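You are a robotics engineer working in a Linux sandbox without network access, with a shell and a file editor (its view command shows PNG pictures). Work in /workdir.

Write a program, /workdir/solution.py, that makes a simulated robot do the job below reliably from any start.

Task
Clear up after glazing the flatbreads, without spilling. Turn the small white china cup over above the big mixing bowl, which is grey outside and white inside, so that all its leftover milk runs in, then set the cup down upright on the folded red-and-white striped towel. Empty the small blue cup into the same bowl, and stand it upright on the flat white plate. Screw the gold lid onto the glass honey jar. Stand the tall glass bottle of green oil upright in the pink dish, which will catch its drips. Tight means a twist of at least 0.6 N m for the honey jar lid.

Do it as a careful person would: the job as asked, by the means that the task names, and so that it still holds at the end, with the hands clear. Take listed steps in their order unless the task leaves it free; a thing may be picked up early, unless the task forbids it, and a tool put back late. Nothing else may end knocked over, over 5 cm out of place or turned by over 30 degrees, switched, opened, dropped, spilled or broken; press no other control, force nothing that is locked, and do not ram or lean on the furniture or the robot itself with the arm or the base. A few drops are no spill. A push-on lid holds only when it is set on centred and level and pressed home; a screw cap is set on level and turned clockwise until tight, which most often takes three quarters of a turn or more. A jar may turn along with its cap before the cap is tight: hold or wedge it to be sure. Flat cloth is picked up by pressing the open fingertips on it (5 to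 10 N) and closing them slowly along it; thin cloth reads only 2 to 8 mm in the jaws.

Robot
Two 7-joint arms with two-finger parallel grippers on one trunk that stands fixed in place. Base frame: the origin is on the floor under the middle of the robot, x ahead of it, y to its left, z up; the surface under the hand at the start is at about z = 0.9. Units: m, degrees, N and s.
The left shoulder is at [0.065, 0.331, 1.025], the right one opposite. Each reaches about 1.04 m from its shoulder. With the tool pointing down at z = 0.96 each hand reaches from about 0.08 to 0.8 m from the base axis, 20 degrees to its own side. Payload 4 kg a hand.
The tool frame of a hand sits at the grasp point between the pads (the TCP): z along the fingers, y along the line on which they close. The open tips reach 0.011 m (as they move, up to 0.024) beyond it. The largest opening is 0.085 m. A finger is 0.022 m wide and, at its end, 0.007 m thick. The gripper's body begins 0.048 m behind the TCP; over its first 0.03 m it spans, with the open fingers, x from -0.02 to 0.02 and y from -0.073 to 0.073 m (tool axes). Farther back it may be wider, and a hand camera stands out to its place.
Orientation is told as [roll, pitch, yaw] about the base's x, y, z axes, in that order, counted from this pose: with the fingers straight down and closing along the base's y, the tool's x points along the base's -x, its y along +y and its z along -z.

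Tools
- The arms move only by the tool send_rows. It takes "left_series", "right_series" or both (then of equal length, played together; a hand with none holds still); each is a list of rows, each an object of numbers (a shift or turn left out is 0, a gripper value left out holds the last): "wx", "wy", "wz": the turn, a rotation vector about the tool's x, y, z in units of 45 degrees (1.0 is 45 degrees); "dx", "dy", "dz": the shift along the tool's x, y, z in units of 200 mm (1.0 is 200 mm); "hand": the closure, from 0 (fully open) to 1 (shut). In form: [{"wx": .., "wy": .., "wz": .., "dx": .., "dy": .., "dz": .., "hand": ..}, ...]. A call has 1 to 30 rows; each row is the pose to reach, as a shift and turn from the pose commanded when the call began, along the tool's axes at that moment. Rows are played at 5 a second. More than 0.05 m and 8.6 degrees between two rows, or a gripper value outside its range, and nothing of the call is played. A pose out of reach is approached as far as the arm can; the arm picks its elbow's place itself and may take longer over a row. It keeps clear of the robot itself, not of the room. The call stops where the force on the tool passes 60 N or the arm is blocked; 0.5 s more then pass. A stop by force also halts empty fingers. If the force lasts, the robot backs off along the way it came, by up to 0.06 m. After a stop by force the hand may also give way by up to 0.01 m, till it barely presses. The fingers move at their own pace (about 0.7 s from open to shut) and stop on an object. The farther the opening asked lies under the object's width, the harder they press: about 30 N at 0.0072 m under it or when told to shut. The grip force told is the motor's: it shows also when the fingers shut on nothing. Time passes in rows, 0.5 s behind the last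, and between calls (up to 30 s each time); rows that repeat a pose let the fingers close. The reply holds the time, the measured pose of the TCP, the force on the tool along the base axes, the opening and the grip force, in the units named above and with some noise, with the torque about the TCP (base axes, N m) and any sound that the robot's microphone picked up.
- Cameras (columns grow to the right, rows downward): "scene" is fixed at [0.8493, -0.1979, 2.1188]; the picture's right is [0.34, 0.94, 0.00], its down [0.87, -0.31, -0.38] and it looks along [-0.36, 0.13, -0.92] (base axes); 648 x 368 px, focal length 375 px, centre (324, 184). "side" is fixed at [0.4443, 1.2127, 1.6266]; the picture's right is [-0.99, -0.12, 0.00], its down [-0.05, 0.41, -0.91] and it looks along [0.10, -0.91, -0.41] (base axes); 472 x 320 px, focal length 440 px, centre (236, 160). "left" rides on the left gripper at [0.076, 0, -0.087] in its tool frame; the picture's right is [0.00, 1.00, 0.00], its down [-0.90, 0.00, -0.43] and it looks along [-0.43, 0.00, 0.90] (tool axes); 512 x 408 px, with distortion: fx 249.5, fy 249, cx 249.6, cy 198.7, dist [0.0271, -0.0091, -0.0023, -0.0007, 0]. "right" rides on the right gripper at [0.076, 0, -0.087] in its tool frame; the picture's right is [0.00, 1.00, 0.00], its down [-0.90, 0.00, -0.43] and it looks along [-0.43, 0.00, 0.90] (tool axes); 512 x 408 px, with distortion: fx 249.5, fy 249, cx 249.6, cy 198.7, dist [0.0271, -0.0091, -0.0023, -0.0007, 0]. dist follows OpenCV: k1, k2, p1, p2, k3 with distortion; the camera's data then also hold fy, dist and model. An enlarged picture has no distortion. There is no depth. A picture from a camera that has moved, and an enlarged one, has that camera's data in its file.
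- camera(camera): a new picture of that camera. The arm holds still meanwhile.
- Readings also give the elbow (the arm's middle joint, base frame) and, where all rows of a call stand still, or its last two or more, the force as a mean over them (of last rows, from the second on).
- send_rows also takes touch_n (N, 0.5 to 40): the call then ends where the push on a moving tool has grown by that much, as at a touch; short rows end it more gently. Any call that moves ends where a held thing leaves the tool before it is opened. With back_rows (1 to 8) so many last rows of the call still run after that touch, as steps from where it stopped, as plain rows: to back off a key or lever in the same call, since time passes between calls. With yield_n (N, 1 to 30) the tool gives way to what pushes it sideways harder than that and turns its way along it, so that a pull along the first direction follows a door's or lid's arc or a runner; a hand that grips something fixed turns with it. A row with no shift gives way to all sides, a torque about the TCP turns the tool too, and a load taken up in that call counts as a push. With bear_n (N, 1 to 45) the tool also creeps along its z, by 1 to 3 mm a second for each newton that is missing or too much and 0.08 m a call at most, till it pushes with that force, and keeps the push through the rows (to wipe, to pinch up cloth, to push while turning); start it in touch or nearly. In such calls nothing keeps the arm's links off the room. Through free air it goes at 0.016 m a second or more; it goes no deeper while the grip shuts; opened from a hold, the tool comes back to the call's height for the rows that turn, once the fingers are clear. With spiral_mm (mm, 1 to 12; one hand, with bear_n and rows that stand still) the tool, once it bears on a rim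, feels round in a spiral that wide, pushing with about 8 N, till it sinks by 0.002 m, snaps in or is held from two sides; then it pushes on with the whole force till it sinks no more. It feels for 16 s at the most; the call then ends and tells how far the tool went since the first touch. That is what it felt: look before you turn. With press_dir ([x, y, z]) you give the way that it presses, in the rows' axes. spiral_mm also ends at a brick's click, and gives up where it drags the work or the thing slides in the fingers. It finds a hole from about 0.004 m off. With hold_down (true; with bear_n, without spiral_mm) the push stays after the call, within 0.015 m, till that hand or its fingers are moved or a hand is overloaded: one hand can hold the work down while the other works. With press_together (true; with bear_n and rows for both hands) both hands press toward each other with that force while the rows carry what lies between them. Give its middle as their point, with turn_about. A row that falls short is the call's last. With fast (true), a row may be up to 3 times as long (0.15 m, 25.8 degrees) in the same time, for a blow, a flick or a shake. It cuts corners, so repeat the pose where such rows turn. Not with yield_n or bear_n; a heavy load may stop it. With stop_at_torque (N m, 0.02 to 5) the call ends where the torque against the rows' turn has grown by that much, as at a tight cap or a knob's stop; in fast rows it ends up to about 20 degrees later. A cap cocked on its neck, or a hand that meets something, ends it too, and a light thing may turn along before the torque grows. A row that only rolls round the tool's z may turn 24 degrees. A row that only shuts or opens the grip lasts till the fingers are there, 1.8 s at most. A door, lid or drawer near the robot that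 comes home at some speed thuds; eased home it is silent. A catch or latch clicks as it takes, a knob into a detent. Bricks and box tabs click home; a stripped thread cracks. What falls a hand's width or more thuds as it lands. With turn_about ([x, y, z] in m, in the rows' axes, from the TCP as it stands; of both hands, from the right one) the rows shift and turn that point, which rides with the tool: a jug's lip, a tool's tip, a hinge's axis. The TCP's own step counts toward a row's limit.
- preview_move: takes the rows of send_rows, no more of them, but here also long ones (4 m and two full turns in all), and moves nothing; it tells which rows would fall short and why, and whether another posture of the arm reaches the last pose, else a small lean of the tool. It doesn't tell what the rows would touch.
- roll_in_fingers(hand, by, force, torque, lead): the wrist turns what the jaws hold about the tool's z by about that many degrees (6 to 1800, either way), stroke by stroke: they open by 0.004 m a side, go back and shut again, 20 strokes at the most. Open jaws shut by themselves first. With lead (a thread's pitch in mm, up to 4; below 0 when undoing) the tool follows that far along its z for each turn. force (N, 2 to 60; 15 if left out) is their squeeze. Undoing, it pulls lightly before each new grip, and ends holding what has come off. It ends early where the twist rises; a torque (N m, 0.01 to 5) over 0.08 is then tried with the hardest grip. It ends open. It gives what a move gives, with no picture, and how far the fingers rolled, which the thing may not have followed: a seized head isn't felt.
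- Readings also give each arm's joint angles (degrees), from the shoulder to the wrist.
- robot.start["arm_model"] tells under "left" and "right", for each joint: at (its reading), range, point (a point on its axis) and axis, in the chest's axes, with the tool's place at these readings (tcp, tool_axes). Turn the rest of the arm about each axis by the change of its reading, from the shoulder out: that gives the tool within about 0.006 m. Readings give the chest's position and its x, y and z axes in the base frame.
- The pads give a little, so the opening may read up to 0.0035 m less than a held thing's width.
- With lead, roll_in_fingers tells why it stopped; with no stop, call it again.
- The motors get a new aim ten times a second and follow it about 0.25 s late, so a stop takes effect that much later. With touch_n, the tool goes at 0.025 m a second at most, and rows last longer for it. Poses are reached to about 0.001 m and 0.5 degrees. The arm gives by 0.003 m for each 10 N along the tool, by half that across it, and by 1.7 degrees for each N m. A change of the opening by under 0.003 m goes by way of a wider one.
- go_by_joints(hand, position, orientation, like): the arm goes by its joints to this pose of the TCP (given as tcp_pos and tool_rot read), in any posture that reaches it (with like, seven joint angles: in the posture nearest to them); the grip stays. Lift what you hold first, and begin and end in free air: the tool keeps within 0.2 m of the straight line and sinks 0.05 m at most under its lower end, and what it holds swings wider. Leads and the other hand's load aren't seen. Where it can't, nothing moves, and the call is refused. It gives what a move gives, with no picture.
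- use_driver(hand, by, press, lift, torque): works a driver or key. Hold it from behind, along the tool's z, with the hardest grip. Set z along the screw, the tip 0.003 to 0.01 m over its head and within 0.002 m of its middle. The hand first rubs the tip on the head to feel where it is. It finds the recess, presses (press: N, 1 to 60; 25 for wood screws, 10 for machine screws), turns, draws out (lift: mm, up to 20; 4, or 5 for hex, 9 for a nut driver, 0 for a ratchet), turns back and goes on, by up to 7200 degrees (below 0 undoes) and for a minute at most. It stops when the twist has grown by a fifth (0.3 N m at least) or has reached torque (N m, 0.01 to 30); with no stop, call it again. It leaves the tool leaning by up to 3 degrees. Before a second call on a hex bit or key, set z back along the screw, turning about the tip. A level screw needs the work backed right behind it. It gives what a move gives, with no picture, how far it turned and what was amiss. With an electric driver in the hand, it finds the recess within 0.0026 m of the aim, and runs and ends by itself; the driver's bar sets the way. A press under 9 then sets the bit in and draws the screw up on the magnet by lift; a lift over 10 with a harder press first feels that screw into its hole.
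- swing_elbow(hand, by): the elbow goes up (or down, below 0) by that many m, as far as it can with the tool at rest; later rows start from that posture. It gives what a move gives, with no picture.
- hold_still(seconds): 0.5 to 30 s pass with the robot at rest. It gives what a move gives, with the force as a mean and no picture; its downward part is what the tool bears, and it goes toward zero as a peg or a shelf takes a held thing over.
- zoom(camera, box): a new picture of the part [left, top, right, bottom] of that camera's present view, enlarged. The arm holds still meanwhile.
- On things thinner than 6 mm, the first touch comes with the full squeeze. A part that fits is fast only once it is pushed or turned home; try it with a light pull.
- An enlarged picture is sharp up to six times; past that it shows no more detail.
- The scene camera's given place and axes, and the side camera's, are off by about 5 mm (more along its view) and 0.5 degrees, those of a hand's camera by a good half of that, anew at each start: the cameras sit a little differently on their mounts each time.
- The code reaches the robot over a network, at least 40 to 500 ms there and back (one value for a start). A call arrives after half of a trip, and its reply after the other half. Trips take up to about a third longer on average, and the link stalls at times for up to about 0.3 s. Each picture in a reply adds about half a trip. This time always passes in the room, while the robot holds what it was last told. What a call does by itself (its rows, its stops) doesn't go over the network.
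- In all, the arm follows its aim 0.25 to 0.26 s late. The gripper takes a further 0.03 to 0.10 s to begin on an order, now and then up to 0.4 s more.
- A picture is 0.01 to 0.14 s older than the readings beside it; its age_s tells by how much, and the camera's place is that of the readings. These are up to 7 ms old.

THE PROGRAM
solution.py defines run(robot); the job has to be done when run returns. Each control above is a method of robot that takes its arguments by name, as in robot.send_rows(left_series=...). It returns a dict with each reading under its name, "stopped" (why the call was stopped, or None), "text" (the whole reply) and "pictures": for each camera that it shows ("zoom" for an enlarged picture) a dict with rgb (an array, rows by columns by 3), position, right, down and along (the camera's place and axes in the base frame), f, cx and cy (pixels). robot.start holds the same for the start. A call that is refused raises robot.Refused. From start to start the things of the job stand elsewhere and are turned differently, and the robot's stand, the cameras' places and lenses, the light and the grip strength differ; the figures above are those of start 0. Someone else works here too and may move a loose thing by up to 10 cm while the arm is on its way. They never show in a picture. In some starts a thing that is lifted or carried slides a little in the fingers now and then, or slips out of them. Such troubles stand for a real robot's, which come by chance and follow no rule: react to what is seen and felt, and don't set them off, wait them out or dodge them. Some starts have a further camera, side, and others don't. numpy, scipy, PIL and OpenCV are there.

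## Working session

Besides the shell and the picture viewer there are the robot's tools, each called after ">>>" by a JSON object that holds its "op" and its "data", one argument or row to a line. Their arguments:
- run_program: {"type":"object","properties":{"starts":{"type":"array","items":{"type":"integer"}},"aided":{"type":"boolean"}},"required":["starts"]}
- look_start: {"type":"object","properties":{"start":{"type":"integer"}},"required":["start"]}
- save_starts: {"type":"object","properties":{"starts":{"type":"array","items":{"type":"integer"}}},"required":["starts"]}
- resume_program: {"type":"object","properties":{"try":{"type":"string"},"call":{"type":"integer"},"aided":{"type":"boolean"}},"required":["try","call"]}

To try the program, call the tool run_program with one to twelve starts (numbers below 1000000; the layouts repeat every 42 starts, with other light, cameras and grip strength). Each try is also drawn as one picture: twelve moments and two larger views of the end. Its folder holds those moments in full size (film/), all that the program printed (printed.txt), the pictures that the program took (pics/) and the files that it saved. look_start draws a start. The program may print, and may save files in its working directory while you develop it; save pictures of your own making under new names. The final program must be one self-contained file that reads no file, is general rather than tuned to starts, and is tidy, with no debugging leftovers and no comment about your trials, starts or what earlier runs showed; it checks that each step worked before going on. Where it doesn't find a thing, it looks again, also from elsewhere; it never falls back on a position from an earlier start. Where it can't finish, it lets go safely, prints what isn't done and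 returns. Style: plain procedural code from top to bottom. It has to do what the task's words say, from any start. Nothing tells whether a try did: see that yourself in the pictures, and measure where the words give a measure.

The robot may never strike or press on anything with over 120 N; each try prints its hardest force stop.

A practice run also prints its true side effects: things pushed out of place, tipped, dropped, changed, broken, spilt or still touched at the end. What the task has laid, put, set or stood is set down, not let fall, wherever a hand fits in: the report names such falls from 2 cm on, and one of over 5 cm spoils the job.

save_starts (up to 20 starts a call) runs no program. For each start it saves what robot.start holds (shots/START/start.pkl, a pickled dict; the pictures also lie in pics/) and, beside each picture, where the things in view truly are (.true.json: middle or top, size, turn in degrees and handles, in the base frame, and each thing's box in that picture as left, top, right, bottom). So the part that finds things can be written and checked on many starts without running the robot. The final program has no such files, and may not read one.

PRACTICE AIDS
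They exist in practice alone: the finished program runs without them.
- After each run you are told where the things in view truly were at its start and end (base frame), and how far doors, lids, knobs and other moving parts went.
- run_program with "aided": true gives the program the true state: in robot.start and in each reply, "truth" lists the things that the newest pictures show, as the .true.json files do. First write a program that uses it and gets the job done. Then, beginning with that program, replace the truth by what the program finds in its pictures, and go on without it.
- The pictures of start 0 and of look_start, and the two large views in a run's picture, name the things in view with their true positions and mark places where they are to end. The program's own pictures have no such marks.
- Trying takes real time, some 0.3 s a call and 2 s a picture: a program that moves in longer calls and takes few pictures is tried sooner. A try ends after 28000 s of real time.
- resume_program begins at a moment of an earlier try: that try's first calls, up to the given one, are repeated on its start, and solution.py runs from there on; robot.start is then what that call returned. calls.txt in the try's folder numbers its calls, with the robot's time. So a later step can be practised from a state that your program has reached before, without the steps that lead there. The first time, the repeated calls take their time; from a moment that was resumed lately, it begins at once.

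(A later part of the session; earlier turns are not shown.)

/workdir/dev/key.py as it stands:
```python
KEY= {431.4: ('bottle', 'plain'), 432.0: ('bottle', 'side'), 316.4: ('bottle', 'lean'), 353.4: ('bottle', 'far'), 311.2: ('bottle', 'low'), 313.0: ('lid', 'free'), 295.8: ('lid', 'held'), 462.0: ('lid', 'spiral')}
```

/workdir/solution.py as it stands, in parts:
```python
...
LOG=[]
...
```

```bash
cd /workdir; mkdir -p parts; cat > parts/00_head.py <<'E'
"""Clear up after glazing: empty two cups, close the honey jar, stand the oil bottle in its dish.

A "way" is (x, y, z, azimuth, lean, roll): the place of a work point that rides with the tool,
the direction in which the fingers lean away from straight down, how far they lean, and the
roll about them. With no roll the hand's camera is on the upper side.
"""
import cv2
import numpy as np
from scipy.optimize import least_squares
from scipy.spatial.transform import Rotation

HANDS = ("left", "right")
TABLE = 0.9
UP = np.array([0.0, 0.0, 1.0])
KEEP = np.nan
TOOL_DOWN = np.diag([-1.0, 1.0, -1.0])
FULL_OPENING = 0.085

# Outline of each thing as stacked upright cylinders: (radius, height).
SHAPES = {
    "white cup": [(0.045, 0.046)],
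    "blue cup": [(0.045, 0.046)],
    "bowl": [(0.13, 0.125)],
    "towel": [(0.105, 0.017)],
    "plate": [(0.1, 0.02)],
    "dish": [(0.074, 0.041)],
    "jar": [(0.035, 0.1)],
    "lid": [(0.03, 0.014)],
    "bottle": [(0.056, 0.23), (0.042, 0.3), (0.028, 0.4)],
}

state = {}    # the robot, its newest readings, its arm models and where each hand was sent
places = {}   # thing -> (x, y, z) of the middle of its foot


class Trouble(Exception):
    """A step did not come off."""


E
cat > parts/10_kin.py <<'E'
# ---------------------------------------------------------------- kinematics

def attitude(angles):
    """Tool axes for (azimuth, lean, roll); takes one triple or many."""
    angles = np.asarray(angles, float) * [1, -1, 1] + [0, 180, 180]
    return Rotation.from_euler("ZYZ", angles, degrees=True).as_matrix()


def tool_pose(way, point):
    """TCP and tool axes that put the work point, given in tool axes, on the way."""
    axes = attitude(way[..., 3:])
    return way[..., :3] - axes @ point, axes


def heading(azimuth):
    return np.array([np.cos(np.radians(azimuth)), np.sin(np.radians(azimuth)), 0.0])


def read_arm_models(start):
    chest, origin = np.array(start["chest axes"]).T, np.array(start["chest position"])
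    state["arms"] = {}
    for hand, model in start["arm_model"].items():
        axes = np.array(model["axis"]) @ chest.T
        axes /= np.linalg.norm(axes, axis=1, keepdims=True)
        state["arms"][hand] = {
            "at": np.radians(model["at"]),
            "range": np.radians(model["range"]),
            "points": np.array(model["point"]) @ chest.T + origin,
            "axes": axes,
            "skews": [np.cross(np.eye(3), axis) for axis in axes],
            "tcp": chest @ model["tcp"] + origin,
            "tool": Rotation.from_matrix(chest @ np.array(model["tool_axes"]).T).as_matrix(),
        }


def forward(hand, joints):
    """TCP, tool axes, joint points and joint axes for a batch of postures."""
    arm = state["arms"][hand]
    count = len(joints)
    turn, shift = np.broadcast_to(np.eye(3), (count, 3, 3)), np.zeros((count, 3))
    points, axes = np.empty((count, 7, 3)), np.empty((count, 7, 3))
    for j, skew in enumerate(arm["skews"]):
        points[:, j] = turn @ arm["points"][j] + shift
        axes[:, j] = turn @ arm["axes"][j]
        angle = (joints[:, j] - arm["at"][j])[:, None, None]
        turn = turn @ (np.eye(3) + np.sin(angle) * skew + (1 - np.cos(angle)) * (skew @ skew))
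        shift = points[:, j] - turn @ arm["points"][j]
    return turn @ arm["tcp"] + shift, turn @ arm["tool"], points, axes


def inverse(hand, joints, tcp, tool, rounds):
    """Least joint motion toward the poses, as the arm itself moves; also gives the last miss."""
    for _ in range(rounds):
        at, axes_now, points, axes = forward(hand, joints)
        twist = 0.5 * np.cross(axes_now, tool, axis=-2).sum(-1)
        miss = np.concatenate([tcp - at, 0.3 * twist], axis=1)
        columns = np.concatenate([np.cross(axes, at[:, None] - points), 0.3 * axes], axis=2)
        normal = columns.transpose(0, 2, 1) @ columns + 1e-4 * np.eye(6)
        step = (columns @ np.linalg.solve(normal, miss[..., None]))[..., 0]
        joints = joints + step / np.maximum(1, np.abs(step).max(1, keepdims=True) / 0.5)
    return joints, np.linalg.norm(miss, axis=1)


def postures(hand, tcp, tool, tries):
    """Several postures for each pose, and the index of the pose that each belongs to."""
    index = np.repeat(np.arange(len(tcp)), tries)
    low, high = [-70, -10, -80, 50, -110, -90, -150], [70, 60, 80, 130, 110, 100, 150]
    joints = np.radians(state["random"].uniform(low, high, (len(index), 7)))
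    joints, miss = inverse(hand, joints, tcp[index], tool[index], 18)
    return (joints[miss < 1e-3] + np.pi) % (2 * np.pi) - np.pi, index[miss < 1e-3]


E
cat > parts/20_plan.py <<'E'
# ---------------------------------------------------------------- planning

# Balls that cover the hand (tool axes: x, y, z, radius) and the arm (share of the link, radius).
HAND_BALLS = np.array([
    [0, 0, -0.075, 0.032], [0, 0, -0.115, 0.042], [-0.037, 0, -0.1, 0.02], [0.08, 0, -0.095, 0.02],
    [0.055, 0.025, -0.155, 0.025], [0.055, -0.025, -0.155, 0.025], [0, 0, -0.16, 0.043],
    [0, 0, -0.21, 0.043], [0, 0, -0.26, 0.052], [0, 0, -0.31, 0.064]])
FOREARM = np.array([[0.0, 0.072], [0.2, 0.06], [0.4, 0.05], [0.6, 0.05], [0.8, 0.055]])
UPPER_ARM = np.array([[0.2, 0.06], [0.4, 0.055], [0.6, 0.055], [0.8, 0.062]])
TRUNK = (-0.01, 0.0, 0.045, 2.0)


def bare_grasp(opening=FULL_OPENING):
    """What the planner knows of a hand: work point, opening, balls and weight of its load."""
    return {"point": np.zeros(3), "opening": opening, "load": np.zeros((0, 4)), "weight": 0.0}


def balls(frames, grasp):
    """Centres and radii of balls over the load, fingers, hand and arm, in this order."""
    tcp, tool, points, _ = frames
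    half = grasp["opening"] / 2
    fingers = [[0, side * y, z, radius] for side in (1, -1) for y, z, radius in
               ((half + 0.004, 0.005, 0.014), (half + 0.012, -0.027, 0.017), (0.03 + half / 2, -0.06, 0.02))]
    rigid = np.vstack([grasp["load"], fingers, HAND_BALLS])
    shoulder, elbow, wrist = points[:, None, 1], points[:, None, 3], points[:, None, 5]
    centres = np.concatenate([tcp[:, None] + rigid[:, :3] @ tool.transpose(0, 2, 1),
                              elbow + FOREARM[:, :1] * (wrist - elbow),
                              shoulder + UPPER_ARM[:, :1] * (elbow - shoulder)], axis=1)
    return centres, np.concatenate([rigid[:, 3], FOREARM[:, 1], UPPER_ARM[:, 1]])


def surroundings(hand, ignore=(), partner=False):
    """Upright cylinders (x, y, radius, top) and the other arm's balls that a hand must miss."""
    cylinders = [TRUNK] + [(*place[:2], radius, place[2] + height) for name, place in places.items()
                           if name not in ignore for radius, height in SHAPES[name]]
    other = other_hand(hand)
    cylinders.append((*state["arms"][other]["points"][0][:2], 0.06, 1.08))
    centres, radii = balls(forward(other, joints_now(other)[None]), bare_grasp())
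    return np.array(cylinders), np.column_stack([centres[0], radii + (-0.03 if partner else 0.02)])


def risk(hand, joints, grasp, around):
    """Cost of each posture: grows near things and joint limits, infinite where it is not safe."""
    arm = state["arms"][hand]
    frames = forward(hand, joints)
    centres, radii = balls(frames, grasp)
    x, y, z = centres.astype(np.float32).transpose(2, 0, 1)
    cylinders, others = around
    gap = np.full(x.shape, 1.0, np.float32)
    for cx, cy, radius, top in cylinders.tolist():
        aside, above = np.maximum(np.sqrt((x - cx) ** 2 + (y - cy) ** 2) - radius, 0), np.maximum(z - top, 0)
        gap = np.minimum(gap, np.sqrt(aside ** 2 + above ** 2))
    for cx, cy, cz, radius in others[others[:, 3] > 0.018].tolist():
        gap = np.minimum(gap, np.sqrt((x - cx) ** 2 + (y - cy) ** 2 + (z - cz) ** 2) - radius)
    gap = (gap - radii).min(1)
    tips, whole_hand = len(grasp["load"]) + 6, len(radii) - len(FOREARM) - len(UPPER_ARM)
    over_table = (z - radii)[:, tips:].min(1) - TABLE
    shoulder, elbow = frames[2][:, 1], frames[2][:, 3]
    for share in (-0.3, 0.0, 0.3, 0.6):
        own = shoulder + share * ((elbow - shoulder) if share > 0 else 0.42 * UP)
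        apart = np.linalg.norm(centres[:, :whole_hand] - own[:, None], axis=2) - radii[:whole_hand]
        gap = np.minimum(gap, apart.min(1) - 0.06)
    slack = np.degrees(np.minimum(joints - arm["range"][:, 0], arm["range"][:, 1] - joints)).min(1)
    pull = np.cross(frames[0][:, None] - frames[2][:, 4:6], grasp["weight"] * UP)
    wrist_load = np.abs((frames[3][:, 4:6] * pull).sum(2)).max(1)
    cost = (12 * np.maximum(1 - gap / 0.05, 0) ** 2 + 3 * np.maximum(1 - over_table / 0.03, 0) ** 2
            + 6 * np.maximum(1 - slack / 15, 0) ** 2 + 2 * np.maximum(wrist_load - 2.5, 0) ** 2)
    return np.where((gap > 0.004) & (over_table > 0.002) & (slack > 2), cost, np.inf)


def trace(hand, joints, start, goal, grasp, around):
    """Follow a straight leg from each posture; gives the end postures and the legs' costs."""
    change = goal - start
    steps = np.maximum(np.linalg.norm(change[:, :3], axis=1) / 0.04, np.linalg.norm(change[:, 3:], axis=1) / 10)
    steps = np.maximum(np.ceil(steps), 1).astype(int)
    joints, cost = joints.copy(), steps.astype(float)
    for k in range(1, steps.max() + 1):
        live = np.flatnonzero((steps >= k) & np.isfinite(cost))
        if not len(live):
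            break
        way = start[live] + change[live] * (k / steps[live])[:, None]
        moved, miss = inverse(hand, joints[live], *tool_pose(way, grasp["point"]), 3)
        stride = np.degrees(np.abs(moved - joints[live]).max(1))
        cost[live] += np.where(miss < 0.002, (stride / 14) ** 4, np.inf) + risk(hand, moved, grasp, around)
        joints[live] = moved
    return joints, cost


def resolve(way, step):
    """The way after a step: its azimuth is a turn from the last one, and KEEP leaves a value."""
    goal = np.where(np.isnan(step), way, step)
    goal[..., 3] = way[..., 3] + step[..., 3]
    return goal


def search(hand, stages, entries=None):
    """Beam search through stages of (alternative step lists, grasp, surroundings).

    It begins at the hand's present way, or at any posture for any of the entry ways. Gives
    plans, cheapest first: cost, first posture, first way, and the ways of each stage.
    """
    _, grasp, around = stages[0]
    if entries is None:
        joints, ways, cost = joints_now(hand)[None], way_now(hand, grasp["point"])[None], np.zeros(1)
    else:
        joints, index = postures(hand, *tool_pose(entries, grasp["point"]), max(20, 1000 // len(entries)))
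        ways = entries[index]
        if not len(joints):
            return []
        cost = np.degrees(np.abs(joints - joints_now(hand)).max(1)) / 12 + 3 * risk(hand, joints, grasp, around)
    first, history = joints, ways[:, None]
    for options, grasp, around in stages:
        options = np.array(options, float)
        order = np.argsort(cost)
        order = order[np.isfinite(cost[order])]
        if not len(order):
            return []
        kinds = np.column_stack([history[order, -1, 3] // 20, np.round(joints[order][:, [2, 4]] / 0.7)])
        order = order[np.sort(np.unique(kinds, axis=0, return_index=True)[1])][:max(12, 500 // len(options))]
        parent, steps = np.repeat(order, len(options)), np.tile(options, (len(order), 1, 1))
        first, history, joints, cost = first[parent], history[parent], joints[parent], cost[parent]
        for k in range(steps.shape[1]):
            goal = resolve(history[:, -1], steps[:, k])
            joints, extra = trace(hand, joints, history[:, -1], goal, grasp, around)
            history, cost = np.concatenate([history, goal[:, None]], axis=1), cost + extra
            alive = np.isfinite(cost)
            if not alive.any():
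                return []
            first, history, joints, cost, steps = (a[alive] for a in (first, history, joints, cost, steps))
    cuts = np.cumsum([len(options[0]) for options, _, _ in stages])[:-1]
    return [{"hand": hand, "cost": cost[i], "posture": first[i], "entry": history[i, 0],
             "legs": np.split(history[i, 1:], cuts)} for i in np.argsort(cost)[:8]]


def joint_route(hand, goal, grasp):
    """Postures that lead the arm clear of everything to the goal, or None."""
    start, around = joints_now(hand), surroundings(hand)
    share = state["random"].uniform(0.1, 0.9, (160, 1))
    vias = start + share * (goal - start) + state["random"].normal(0, [0.5, 0.3, 0.4, 0.4, 0.4, 0.4, 0.3], (160, 7))
    vias[80:] = park_posture(hand) + state["random"].normal(0, [0.8, 0.2, 0.3, 0.2, 0.5, 0.3, 0.5], (80, 7))
    vias[0] = (start + goal) / 2
    cost = np.where(np.arange(len(vias)) > 0, 8.0, 0.0)
    leaving = forward(hand, start[None])[0]
    for a, b in ((start, vias), (vias, goal)):
        span = np.degrees(np.abs(b - a).max(1))
        path = (a + np.linspace(0, 1, 20)[:, None, None] * (b - a)).reshape(-1, 7)
        tcp = forward(hand, path)[0]
        danger = risk(hand, path, grasp, around) + np.where(tcp[:, 2] < TABLE + 0.04, np.inf, 0)
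        danger = np.where(np.linalg.norm(tcp - leaving, axis=1) < 0.02, np.minimum(danger, 30), danger)
        cost += (span / 10 + 0.1) * (1 + danger.reshape(20, -1).mean(0))
    best = np.argmin(cost)
    if not np.isfinite(cost[best]):
        return None
    return [goal] if best == 0 else [vias[best], goal]


def park_posture(hand):
    """Folded, high and turned outward: clear of the table and of the scene camera's view."""
    return np.radians([-65, -15, 0, 72, 0, 105, 0])


E
cat > parts/30_move.py <<'E'
# ---------------------------------------------------------------- moving

def other_hand(hand):
    return HANDS[1 - HANDS.index(hand)]


def call(control, **arguments):
    """Use a control and keep its readings."""
    robot = state["robot"]
    try:
        reply = getattr(robot, control)(**arguments)
    except robot.Refused as refusal:
        raise Trouble(f"{control} was refused: {refusal}")
    if "time" in reply:
        state["now"] = reply
    return reply


def reading(hand, name):
    return np.array(state["now"][f"{hand}_{name}"])


def joints_now(hand):
    return np.radians(reading(hand, "joint angles"))


def measured_pose(hand):
    turn = Rotation.from_euler("xyz", reading(hand, "tool_rot"), degrees=True)
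    return reading(hand, "tcp_pos"), turn.as_matrix() @ TOOL_DOWN


def way_now(hand, point=np.zeros(3)):
    tcp, tool = state["sent"][hand]
    return np.concatenate([tcp + tool @ point, state["angles"][hand]])


def take_measured(hand):
    """After a stop the hand's aim is where it stands."""
    tcp, tool = state["sent"][hand] = measured_pose(hand)
    known = state["angles"][hand]

    def misfit(angles):
        turn = Rotation.from_matrix(attitude(angles).T @ tool).as_rotvec(degrees=True)
        return np.append(turn, 0.05 * (angles - known)[2])

    state["angles"][hand] = least_squares(misfit, known).x


def closure(opening):
    return float(np.clip(1 - opening / FULL_OPENING, 0, 1))


def follow(hand, ways, point=np.zeros(3), stride=0.045, swing=8.0, opening=None, **options):
    """Move through the ways in straight legs. True if a touch or a torque ended the move."""
    last, samples = way_now(hand, point), []
    for way in np.atleast_2d(np.array(ways, float)):
        tcp, tool = tool_pose(np.linspace(last, way, 21), point)
        length = np.linalg.norm(np.diff(tcp, axis=0), axis=1).max() * 20
        turn = np.degrees(Rotation.from_matrix(tool[1:] @ tool[:-1].transpose(0, 2, 1)).magnitude().max()) * 20
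        samples += list(np.linspace(last, way, int(np.ceil(max(length / stride, turn / swing, 1))) + 1)[1:])
        last = way
    for batch in np.array_split(np.array(samples), -(-len(samples) // 30)):
        origin, axes = state["sent"][hand]
        tcp, tool = tool_pose(batch, point)
        turns = Rotation.from_matrix(axes.T @ tool).as_rotvec(degrees=True)
        rows = [dict(zip(("dx", "dy", "dz", "wx", "wy", "wz"), values))
                for values in np.hstack([(tcp - origin) @ axes / 0.2, turns / 45]).tolist()]
        if opening is not None:
            rows[0]["hand"] = closure(opening)
        reply = call("send_rows", **{f"{hand}_series": rows}, **options)
        remarks = " ".join(f"{key}: {value}" for key, value in reply.items()
                           if key.startswith("stopped in") or "out of reach" in key)
        if remarks or reply["stopped"] or "bear_n" in options:
            at, axes = measured_pose(hand)
            nearest = np.argmin(np.linalg.norm(tcp - at, axis=1) + 0.1 * np.linalg.norm(tool - axes, axis=(1, 2)))
            state["angles"][hand] = batch[nearest, 3:]
            take_measured(hand)
        else:
            state["sent"][hand], state["angles"][hand] = (tcp[-1], tool[-1]), batch[-1, 3:]
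        if remarks or reply["stopped"]:
            if "asked" in remarks:
                return True
            raise Trouble(f"the {hand} hand fell short ({remarks or reply['stopped']})")
    return False


def shift(hand, by, **options):
    return follow(hand, way_now(hand) + np.append(by, [0, 0, 0]), **options)


def set_fingers(hand, opening):
    """Open or shut the fingers and give the opening that they reach."""
    call("send_rows", **{f"{hand}_series": [{"hand": closure(opening)}]})
    return float(reading(hand, "gripper_width"))


def go_to_posture(hand, goal):
    """Go by the joints, in halves where the tool would stray far from the straight line."""
    start = joints_now(hand)
    tcp, tool, _, _ = forward(hand, np.linspace(start, goal, 21))
    line = (tcp[-1] - tcp[0]) / (np.linalg.norm(tcp[-1] - tcp[0]) + 1e-9)
    along = np.clip((tcp - tcp[0]) @ line, 0, np.linalg.norm(tcp[-1] - tcp[0]))
    stray = np.linalg.norm(tcp - tcp[0] - along[:, None] * line, axis=1).max()
    if stray > 0.17 or tcp[:, 2].min() < min(tcp[0, 2], tcp[-1, 2]) - 0.035:
        go_to_posture(hand, (start + goal) / 2)
        return go_to_posture(hand, goal)
    turn = Rotation.from_matrix(tool[-1] @ TOOL_DOWN).as_euler("xyz", degrees=True)
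    reply = call("go_by_joints", hand=hand, position=tcp[-1].tolist(), orientation=turn.tolist(),
                 like=np.degrees(goal).tolist())
    state["sent"][hand] = tcp[-1], tool[-1]
    if reply["stopped"] or np.linalg.norm(reading(hand, "tcp_pos") - tcp[-1]) > 0.02:
        take_measured(hand)
        raise Trouble(f"the {hand} arm did not reach its posture ({reply['stopped']})")


def enter(plans):
    """Bring an empty hand to the entry of the best plan that it can get to; gives that plan."""
    for plan in sorted(plans, key=lambda plan: plan["cost"])[:10]:
        route = joint_route(plan["hand"], plan["posture"], bare_grasp())
        if route:
            for posture in route:
                go_to_posture(plan["hand"], posture)
            state["angles"][plan["hand"]] = plan["entry"][3:]
            return plan
    raise Trouble("no clear way to it")


def park(hand):
    if np.abs(joints_now(hand) - park_posture(hand)).max() > 0.3:
        route = joint_route(hand, park_posture(hand), bare_grasp())
        if route is None:
            raise Trouble(f"no clear way back for the {hand} arm")
        for posture in route:
            go_to_posture(hand, posture)


def draw_back():
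    """Before anything is known of the table: hands up and toward their shoulders, then aside."""
    for hand in HANDS:
        tcp = reading(hand, "tcp_pos")
        if tcp[2] < TABLE + 0.33:
            inward = (state["arms"][hand]["points"][1] - tcp) * [1, 1, 0]
            shift(hand, inward * (1 - 0.27 / np.linalg.norm(inward)) + (TABLE + 0.34 - tcp[2]) * UP)
        go_to_posture(hand, park_posture(hand))


def begin(robot):
    places.clear()
    state.update(robot=robot, now=robot.start, random=np.random.default_rng(0), sent={}, angles={})
    read_arm_models(robot.start)
    for hand in HANDS:
        state["angles"][hand] = np.array([180.0, 0.0, 0.0])
        take_measured(hand)


E
cat > dev/dbg.py <<'E'
import time, pickle, json
T0=time.time(); LOG=[]
_call=call
def call(control,**a):
    r=_call(control,**a)
    if 'time' in r: LOG.append((control,a,{k:v for k,v in r.items() if k not in('pictures','text')}))
    return r
def show(h,tag=''):
    o=state['now']
    print(tag,h,'t',o['time'],'p',o[h+'_tcp_pos'],'r',o[h+'_tool_rot'],'F',o[h+'_contact_force'],'T',o[h+'_ft_torque'],'w',o[h+'_gripper_width'],'gf',o[h+'_grip_force'],'q',o[h+'_joint angles'],{k:v for k,v in o.items() if k not in state['robot'].start and 'joints allow' not in k and 'mean' not in k})
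NAMES={'stoneware mixing bowl':'bowl','folded tea towel':'towel','side plate':'plate','deep dish':'dish','honey jar':'jar','honey jar lid':'lid','olive oil bottle':'bottle'}
def true_things(o):
    out={}; cups=[t for t in o['truth'] if t['name']=='ramekin']
    for t in o['truth']:
        if t['name'] in NAMES: out[NAMES[t['name']]]=t
    if len(cups)==2: out['white cup'],out['blue cup']=cups
    return out
def load_truth(o):
    for k,t in true_things(o).items(): places[k]=np.array([*t['centre'][:2],max(TABLE,t['foot_top_z'][0])])
def seen(*names):
    o=call('camera',camera='scene'); T=true_things(o)
    for n in names:
        if n in T: t=T[n]; print('   true',n,t['centre'],t['yaw'],t['tilt'],t['foot_top_z'],'wall',round(time.time()-T0))
    return T
def still(h,s=1.0,tag='still'):
    call('hold_still',seconds=s); show(h,tag)
def zoom_on(cam,c,rad):
    p=state['robot'].start['pictures'][cam] if cam in('scene','side') else call('camera',camera=cam)['pictures'][cam]
    d=np.asarray(c)-p['position']; z=d@p['along']; u=np.array([p['cx']+p['f']*(d@p['right'])/z,p['cy']+p['f']*(d@p['down'])/z]); r=rad*p['f']/z
    h,w=p['rgb'].shape[:2]
    try: return call('zoom',camera=cam,box=[int(b) for b in (max(0,u[0]-r),max(0,u[1]-r),min(w,u[0]+r),min(h,u[1]+r))])
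    except Exception as e: print('zoom refused',e)
E
cat > dev/e4.py <<'E'
def torques(h,F=16.3):
    p,R,pts,axs=forward(h,joints_now(h)[None]); return np.einsum('njk,njk->nj',axs,np.cross(p[:,None]-pts,[0,0,-F]))[0].round(1)
def bottle(mode):
    b,d=places['bottle'],places['dish']
    z,lean,wt=dict(plain=(1.238,90,0),side=(1.238,90,16.3),lean=(1.238,65,0),far=(1.238,90,16.3),low=(1.15,80,0))[mode]
    h='left'; plans=[]
    g=bare_grasp(); held=dict(g,weight=wt,opening=0.03)
    for az in range(-80,81,20) if mode!='plain' else [0]:
        e=np.array([[*(b[:2]-0.11*heading(az)[:2]),z,az,lean,0]])
        ar=surroundings(h,('bottle',))
        plans+=search(h,[([[[*b[:2],z,0,KEEP,KEEP]]],g,ar),([[[KEEP,KEEP,z+0.085,0,KEEP,KEEP],[*d[:2],KEEP,t,KEEP,KEEP],[KEEP,KEEP,z+0.01,0,KEEP,KEEP]] for t in range(-90,91,15)],held,ar)],e)
    pl=enter(plans); print(pl); show(h,'pre'); call('camera',camera=h); zoom_on(h,[*b[:2],1.24],0.06)
    follow(h,pl['legs'][0],stride=0.025); set_fingers(h,0); show(h,'gripped')
    up,over,down=pl['legs'][1]
    follow(h,up,stride=0.012); show(h,'lifted'); print(torques(h)); still(h); still(h); seen('bottle')
    for k in range(1,5):
        try: follow(h,up+(over-up)*k/4,stride=0.012 if k<3 else 0.025,swing=3 if k<3 else 6)
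        except Trouble as t: print(t)
        show(h,'carry'); print(torques(h))
    still(h); seen('bottle'); call('camera',camera=h)
    follow(h,down+[0,0,0.03,0,0,0],stride=0.012); show(h,'low')
    shift(h,-0.05*UP,stride=0.005,touch_n=12); show(h,'touch'); still(h); seen('bottle')
    set_fingers(h,1); show(h,'open'); seen('bottle','dish')
def lid(mode):
    h,g='right','left'; j,l=places['jar'],places['lid']; G=bare_grasp()
    ar=surroundings(h,('lid','jar'))
    pl=enter(search(h,[([[[KEEP,KEEP,0.921,0,0,0]]],G,ar),([[[KEEP,KEEP,1.08,0,0,0],[*j[:2],KEEP,t,0,0],[KEEP,KEEP,1.0,0,0,0],[KEEP,KEEP,KEEP,-300,0,0]] for t in range(-60,181,20)],G,ar)],np.array([[*l[:2],1.0,a,0,0] for a in range(0,360,30)])))
    print(pl); az=pl['entry'][3]
    follow(h,[*(l[:2]-0.076*heading(az)[:2]),0.997,az,0,0],opening=0.078); zoom_on(h,[*l[:2],0.914],0.045)
    follow(h,[pl['entry'],*pl['legs'][0]],stride=0.03); still(h,0.5); set_fingers(h,0); show(h,'gripped')
    up,over,down,_=pl['legs'][1]; az=over[3]
    follow(h,[up,over+[*(-0.076*heading(az)),0,0,0]]); zoom_on(h,[*j[:2],0.996],0.045)
    if mode!='free':
        plans=[]
        for a in range(-130,-19,10):
            e=np.array([[*(j[:2]-0.09*heading(a)[:2]),1.0,a,80,0]])
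            plans+=search(g,[([[[KEEP,KEEP,0.962,0,KEEP,KEEP],[*(j[:2]-0.006*heading(a)[:2]),0.948,0,KEEP,KEEP]]],G,surroundings(g,('jar','lid'),True))],e)
        places.pop('lid'); p2=enter(plans); print(p2); show(g,'pre'); call('camera',camera=g)
        follow(g,p2['legs'][0],stride=0.02); show(g,'at'); set_fingers(g,0); show(g,'hold'); seen('jar'); zoom_on(h,[*j[:2],0.996],0.045)
    follow(h,[over,[*j[:2],1.025,az,0,0]],stride=0.03); still(h,1)
    T=seen('jar','lid'); call('camera',camera=h)
    e=np.array(T['jar']['centre'])-T['lid']['centre'] if 'jar' in T and 'lid' in T else np.zeros(3)
    if mode=='spiral': e[0]+=0.003
    shift(h,[e[0],e[1],-0.003]); still(h,0.5)
    if mode=='spiral': call('send_rows',right_series=[{}]*5,bear_n=10,spiral_mm=5); take_measured(h)
    else: shift(h,-0.022*UP,stride=0.003,touch_n=6)
    show(h,'touch'); seen('jar','lid'); call('camera',camera=g); zoom_on('side',j+[0,0,0.1],0.15)
    for k in range(5):
        call('send_rows',right_series=[{'wz':a/45} for a in (10,20,30,40,50,60)],bear_n=8,stop_at_torque=0.8); show(h,'turn'); seen('jar','lid')
        if abs(reading(h,'ft_torque')[2])>0.4 or state['now']['stopped']: break
    else:
        call('roll_in_fingers',hand=h,by=400,force=30,torque=0.9,lead=3); show(h,'rolled'); seen('jar','lid')
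    show(g,'holder'); call('camera',camera=g); still(h,1)
def run(robot):
    begin(robot); load_truth(robot.start)
    fn,mode=KEY[robot.start['pictures']['scene']['f']]; print(fn,mode)
    try:
        draw_back(); show('left'); show('right'); call('camera',camera='scene')
        globals()[fn](mode)
    finally: pickle.dump(LOG,open('log.pkl','wb'))
E
cat parts/00* parts/10* parts/20* parts/30* dev/dbg.py dev/key.py dev/e4.py > solution.py
cat > dev/fake.py <<'E'
import sys,glob,pickle,json,time
exec(open(sys.argv[1]).read())
class Fake:
    class Refused(Exception): pass
    def __init__(s,n):
        s.start=pickle.load(open(f'/workdir/shots/{n}/start.pkl','rb')); s.start['truth']=json.load(open(f'/workdir/shots/{n}/pics/000_scene.true.json'))['things']
        s.q={h:np.radians(s.start[h+'_joint angles']) for h in('left','right')}; s.t=0
    def rd(s):
        o=dict(s.start); o['time']=round(s.t,1)
        for h in s.q:
            p,R,_,_=forward(h,s.q[h][None]); o[h+'_tcp_pos']=p[0].round(4).tolist(); o[h+'_tool_rot']=Rotation.from_matrix(R[0]@TOOL_DOWN).as_euler('xyz',degrees=True).round(1).tolist(); o[h+'_joint angles']=np.degrees(s.q[h]).round(1).tolist()
        return o
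    def send_rows(s,**k):
        for h in s.q:
            if h+'_series' in k:
                p0,R0_,_,_=forward(h,s.q[h][None]); s.t+=0.5+0.2*len(k[h+'_series'])
                for r in k[h+'_series']:
                    p=p0[0]+R0_[0]@[0.2*r.get(a,0) for a in('dx','dy','dz')]; R=R0_[0]@Rotation.from_rotvec([45*r.get(a,0) for a in('wx','wy','wz')],degrees=True).as_matrix()
                    q,e=inverse(h,s.q[h][None],p[None],R[None],8); s.q[h]=q[0]; rg=state['arms'][h]['range']
                    if e[0]>0.002 or (q<rg[:,0]-0.02).any() or (q>rg[:,1]+0.02).any(): print('!!short',h,e,np.degrees(q).round())
        return s.rd()
    def go_by_joints(s,hand,position,orientation,like):
        s.t+=0.7+np.abs(np.degrees(s.q[hand])-like).max()/50; s.q[hand]=np.radians(like); return s.rd()
    def camera(s,**k): return {'pictures':s.start['pictures'],'truth':[]}
    def hold_still(s,**k): return s.rd()
    swing_elbow=roll_in_fingers=hold_still
    def zoom(s,**k): return {}
if __name__=='__main__':
    np.set_printoptions(precision=3,suppress=True,linewidth=200)
    t=time.time(); run(Fake(int(sys.argv[2]))); print('cpu',time.time()-t)
E
for s in 15 57 1 11 26 2 44 21; do python3 dev/fake.py solution.py $s 2>&1| grep -E "short|^bottle|^lid|^pre|Error|Trouble|cpu|^\[|^hold|^touch" | sed 's/F \[.*gf//' | cut -c1-170 | head -12; done
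```

```text
bottle plain
pre left t 11.6 p [0.596, 0.318, 1.238] r [-180.0, 90.0, 0.0]  0.1 q [-55.1, 58.7, -117.4, 131.2, 139.7, 83.0, -92.7] {}
[ 0.   6.8  6.9  3.7 -4.5  1.  -0. ]
[ 0.   7.9  7.1  3.3 -4.3  1.3 -0. ]
[ 0.   9.1  7.2  2.9 -4.   1.6  0. ]
[ 0.  10.4  7.   2.4 -3.6  2.  -0. ]
[ 0.  11.7  6.6  1.9 -3.2  2.4 -0. ]
touch left t 24.7 p [0.899, 0.343, 1.228] r [-180.0, 90.0, 0.0]  0.1 q [-34.5, 73.5, -100.5, 78.5, 153.6, 48.6, -72.3] {}
cpu 0.2681257724761963
bottle side
pre left t 10.6 p [0.6217, 0.3887, 1.238] r [-140.0, 90.0, 0.0]  0.0 q [-83.8, 59.9, -94.8, 101.4, -34.5, 21.6, 94.4] {}
[ 0.   4.   7.4  6.6  1.9  0.4 -0. ]
[ 0.   5.6  7.5  6.7  1.6  0.5 -0. ]
[ 0.   7.3  7.4  6.8  1.5  0.6 -0. ]
[ 0.   9.1  7.   7.   1.4  0.8 -0. ]
[ 0.  11.   6.4  7.4  1.4  1.2 -0. ]
touch left t 23.7 p [0.899, 0.343, 1.228] r [-155.0, 90.0, 0.0]  0.0 q [-42.7, 62.8, -77.3, 66.8, -30.7, 4.0, 90.9] {}
cpu 1.0293347835540771
bottle lean
pre left t 10.5 p [0.5957, 0.2983, 1.238] r [0.0, 65.0, -140.0]  0.0 q [-107.0, -64.4, -52.2, 90.9, -54.5, 58.1, -3.5] {}
[ 0.  -5.4 -7.1  4.4 -0.3  4.6  0. ]
[ 0.  -6.6 -6.9  4.4  0.   4.6 -0. ]
[ 0.  -8.1 -6.5  4.4  0.4  4.5  0. ]
[ 0.  -9.8 -5.8  4.2  0.7  4.5  0. ]
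[  0.  -11.6  -4.7   3.8   0.9   4.4   0. ]
touch left t 23.2 p [0.865, 0.324, 1.228] r [0.0, 65.0, -170.0]  0.0 q [-144.1, -52.5, -90.6, 62.0, -82.5, 46.0, 28.6] {}
cpu 0.9714181423187256
bottle far
pre left t 10.7 p [0.5197, 0.4057, 1.238] r [-140.0, 90.0, 0.0]  0.0 q [-101.8, 57.5, -99.3, 112.0, -41.4, 28.7, 99.1] {}
[ 0.   0.6  6.5  6.9  2.  -0.2  0. ]
[ 0.   3.6  7.3  7.   0.4 -0.5  0. ]
[ 0.   7.6  7.3  6.8 -1.  -0.5  0. ]
[ 0.  11.8  5.8  6.7 -1.7 -0.9 -0. ]
[ 0.  15.4  2.1  5.6 -1.8 -3.   0. ]
touch left t 26.6 p [1.016, 0.328, 1.228] r [175.0, 90.0, 0.0]  0.0 q [-13.7, 62.6, -57.9, 44.2, -41.2, -27.6, 90.0] {}
cpu 1.1023948192596436
bottle low
!!short left [0.] [[ -64.   32. -122.   73.   31.  121.  134.]]
pre left t 11.7 p [0.608, 0.3237, 1.15] r [0.0, 80.0, -120.0]  0.0 q [-109.8, -80.9, -66.1, 91.7, -30.1, 47.3, -44.9] {}
[ 0.  -4.2 -8.6  3.9 -2.   4.  -0. ]
[ 0.  -5.7 -8.9  3.7 -1.8  4.  -0. ]
[ 0.  -7.5 -8.8  3.5 -1.6  4.1 -0. ]
[ 0.  -9.7 -8.3  3.4 -1.5  4.2 -0. ]
[  0.  -12.   -7.1   3.1  -1.5   4.2  -0. ]
touch left t 26.0 p [0.935, 0.323, 1.14] r [0.0, 80.0, -150.0]  0.0 q [-143.0, -72.4, -90.5, 53.6, -43.6, 23.4, -31.8] {}
cpu 0.987379789352417
lid free
touch right t 19.8 p [0.291, -0.462, 1.0] r [-0.0, 0.0, -70.0]  0.2 q [-14.9, -2.9, 14.4, 118.3, 0.8, 64.5, 139.0] {}
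holder left t 28.3 p [0.1673, 0.5563, 1.3078] r [0.0, 18.0, -115.0]  0.0 q [-65.0, -15.0, 0.0, 72.0, 0.0, 105.0, 0.0] {}
cpu 0.44634032249450684
lid held
pre left t 21.4 p [0.2602, -0.3774, 1.0] r [0.0, 80.0, 110.0]  0.1 q [73.3, 43.2, -5.3, 109.5, -9.7, -53.4, 8.2] {}
hold left t 24.0 p [0.2889, -0.4564, 0.948] r [0.0, 80.0, 110.0]  0.1 q [73.1, 55.3, -4.4, 92.1, -8.4, -47.9, 8.3] {}
touch right t 28.3 p [0.291, -0.462, 1.0] r [-0.0, 0.0, -70.0]  0.1 q [-15.1, -2.9, 14.3, 118.4, 0.8, 64.4, 139.0] {}
holder left t 36.8 p [0.2889, -0.4564, 0.948] r [0.0, 80.0, 110.0]  0.1 q [73.1, 55.3, -4.4, 92.1, -8.4, -47.9, 8.3] {}
cpu 1.116455078125
lid spiral
pre left t 23.4 p [0.274, -0.3431, 1.0] r [0.0, 80.0, 120.0]  0.0 q [61.9, 46.2, -28.6, 112.3, 152.8, 65.3, -150.1] {}
hold left t 26.0 p [0.316, -0.4158, 0.948] r [-0.0, 80.0, 120.0]  0.0 q [62.0, 57.2, -25.7, 96.3, 157.7, 59.1, -148.8] {}
touch right t 29.7 p [0.322, -0.421, 1.022] r [-0.0, -0.0, 10.0]  0.0 q [-80.0, 49.1, -116.8, 112.0, 42.6, 94.1, 146.1] {}
holder left t 38.2 p [0.316, -0.4158, 0.948] r [-0.0, 80.0, 120.0]  0.0 q [62.0, 57.2, -25.7, 96.3, 157.7, 59.1, -148.8] {}
cpu 1.2105181217193604
```

```bash
cd /workdir; ls; ls runs parts dev; wc -l parts/* dev/e4.py dev/key.py dev/dbg.py solution.py
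```

```text
dev
log.pkl
parts
pics
runs
shots
solution.py
start0
v
dev:
dbg.py
e1.py
e2.py
e3.py
e4.py
fake.py
fake0.py
grid.py
key.py
kin0.py
lib0.py
mont.py
patch0.py
route0.py
t_ik.py
table.py

parts:
00_head.py
10_kin.py
20_plan.py
30_move.py

runs:
004_start1
005_start1
006_start1
007_start1
008_start1
009_start1
010_start1
010_start15
010_start2
   39 parts/00_head.py
   72 parts/10_kin.py
  161 parts/20_plan.py
  155 parts/30_move.py
   60 dev/e4.py
    1 dev/key.py
   32 dev/dbg.py
  520 solution.py
 1040 total
```

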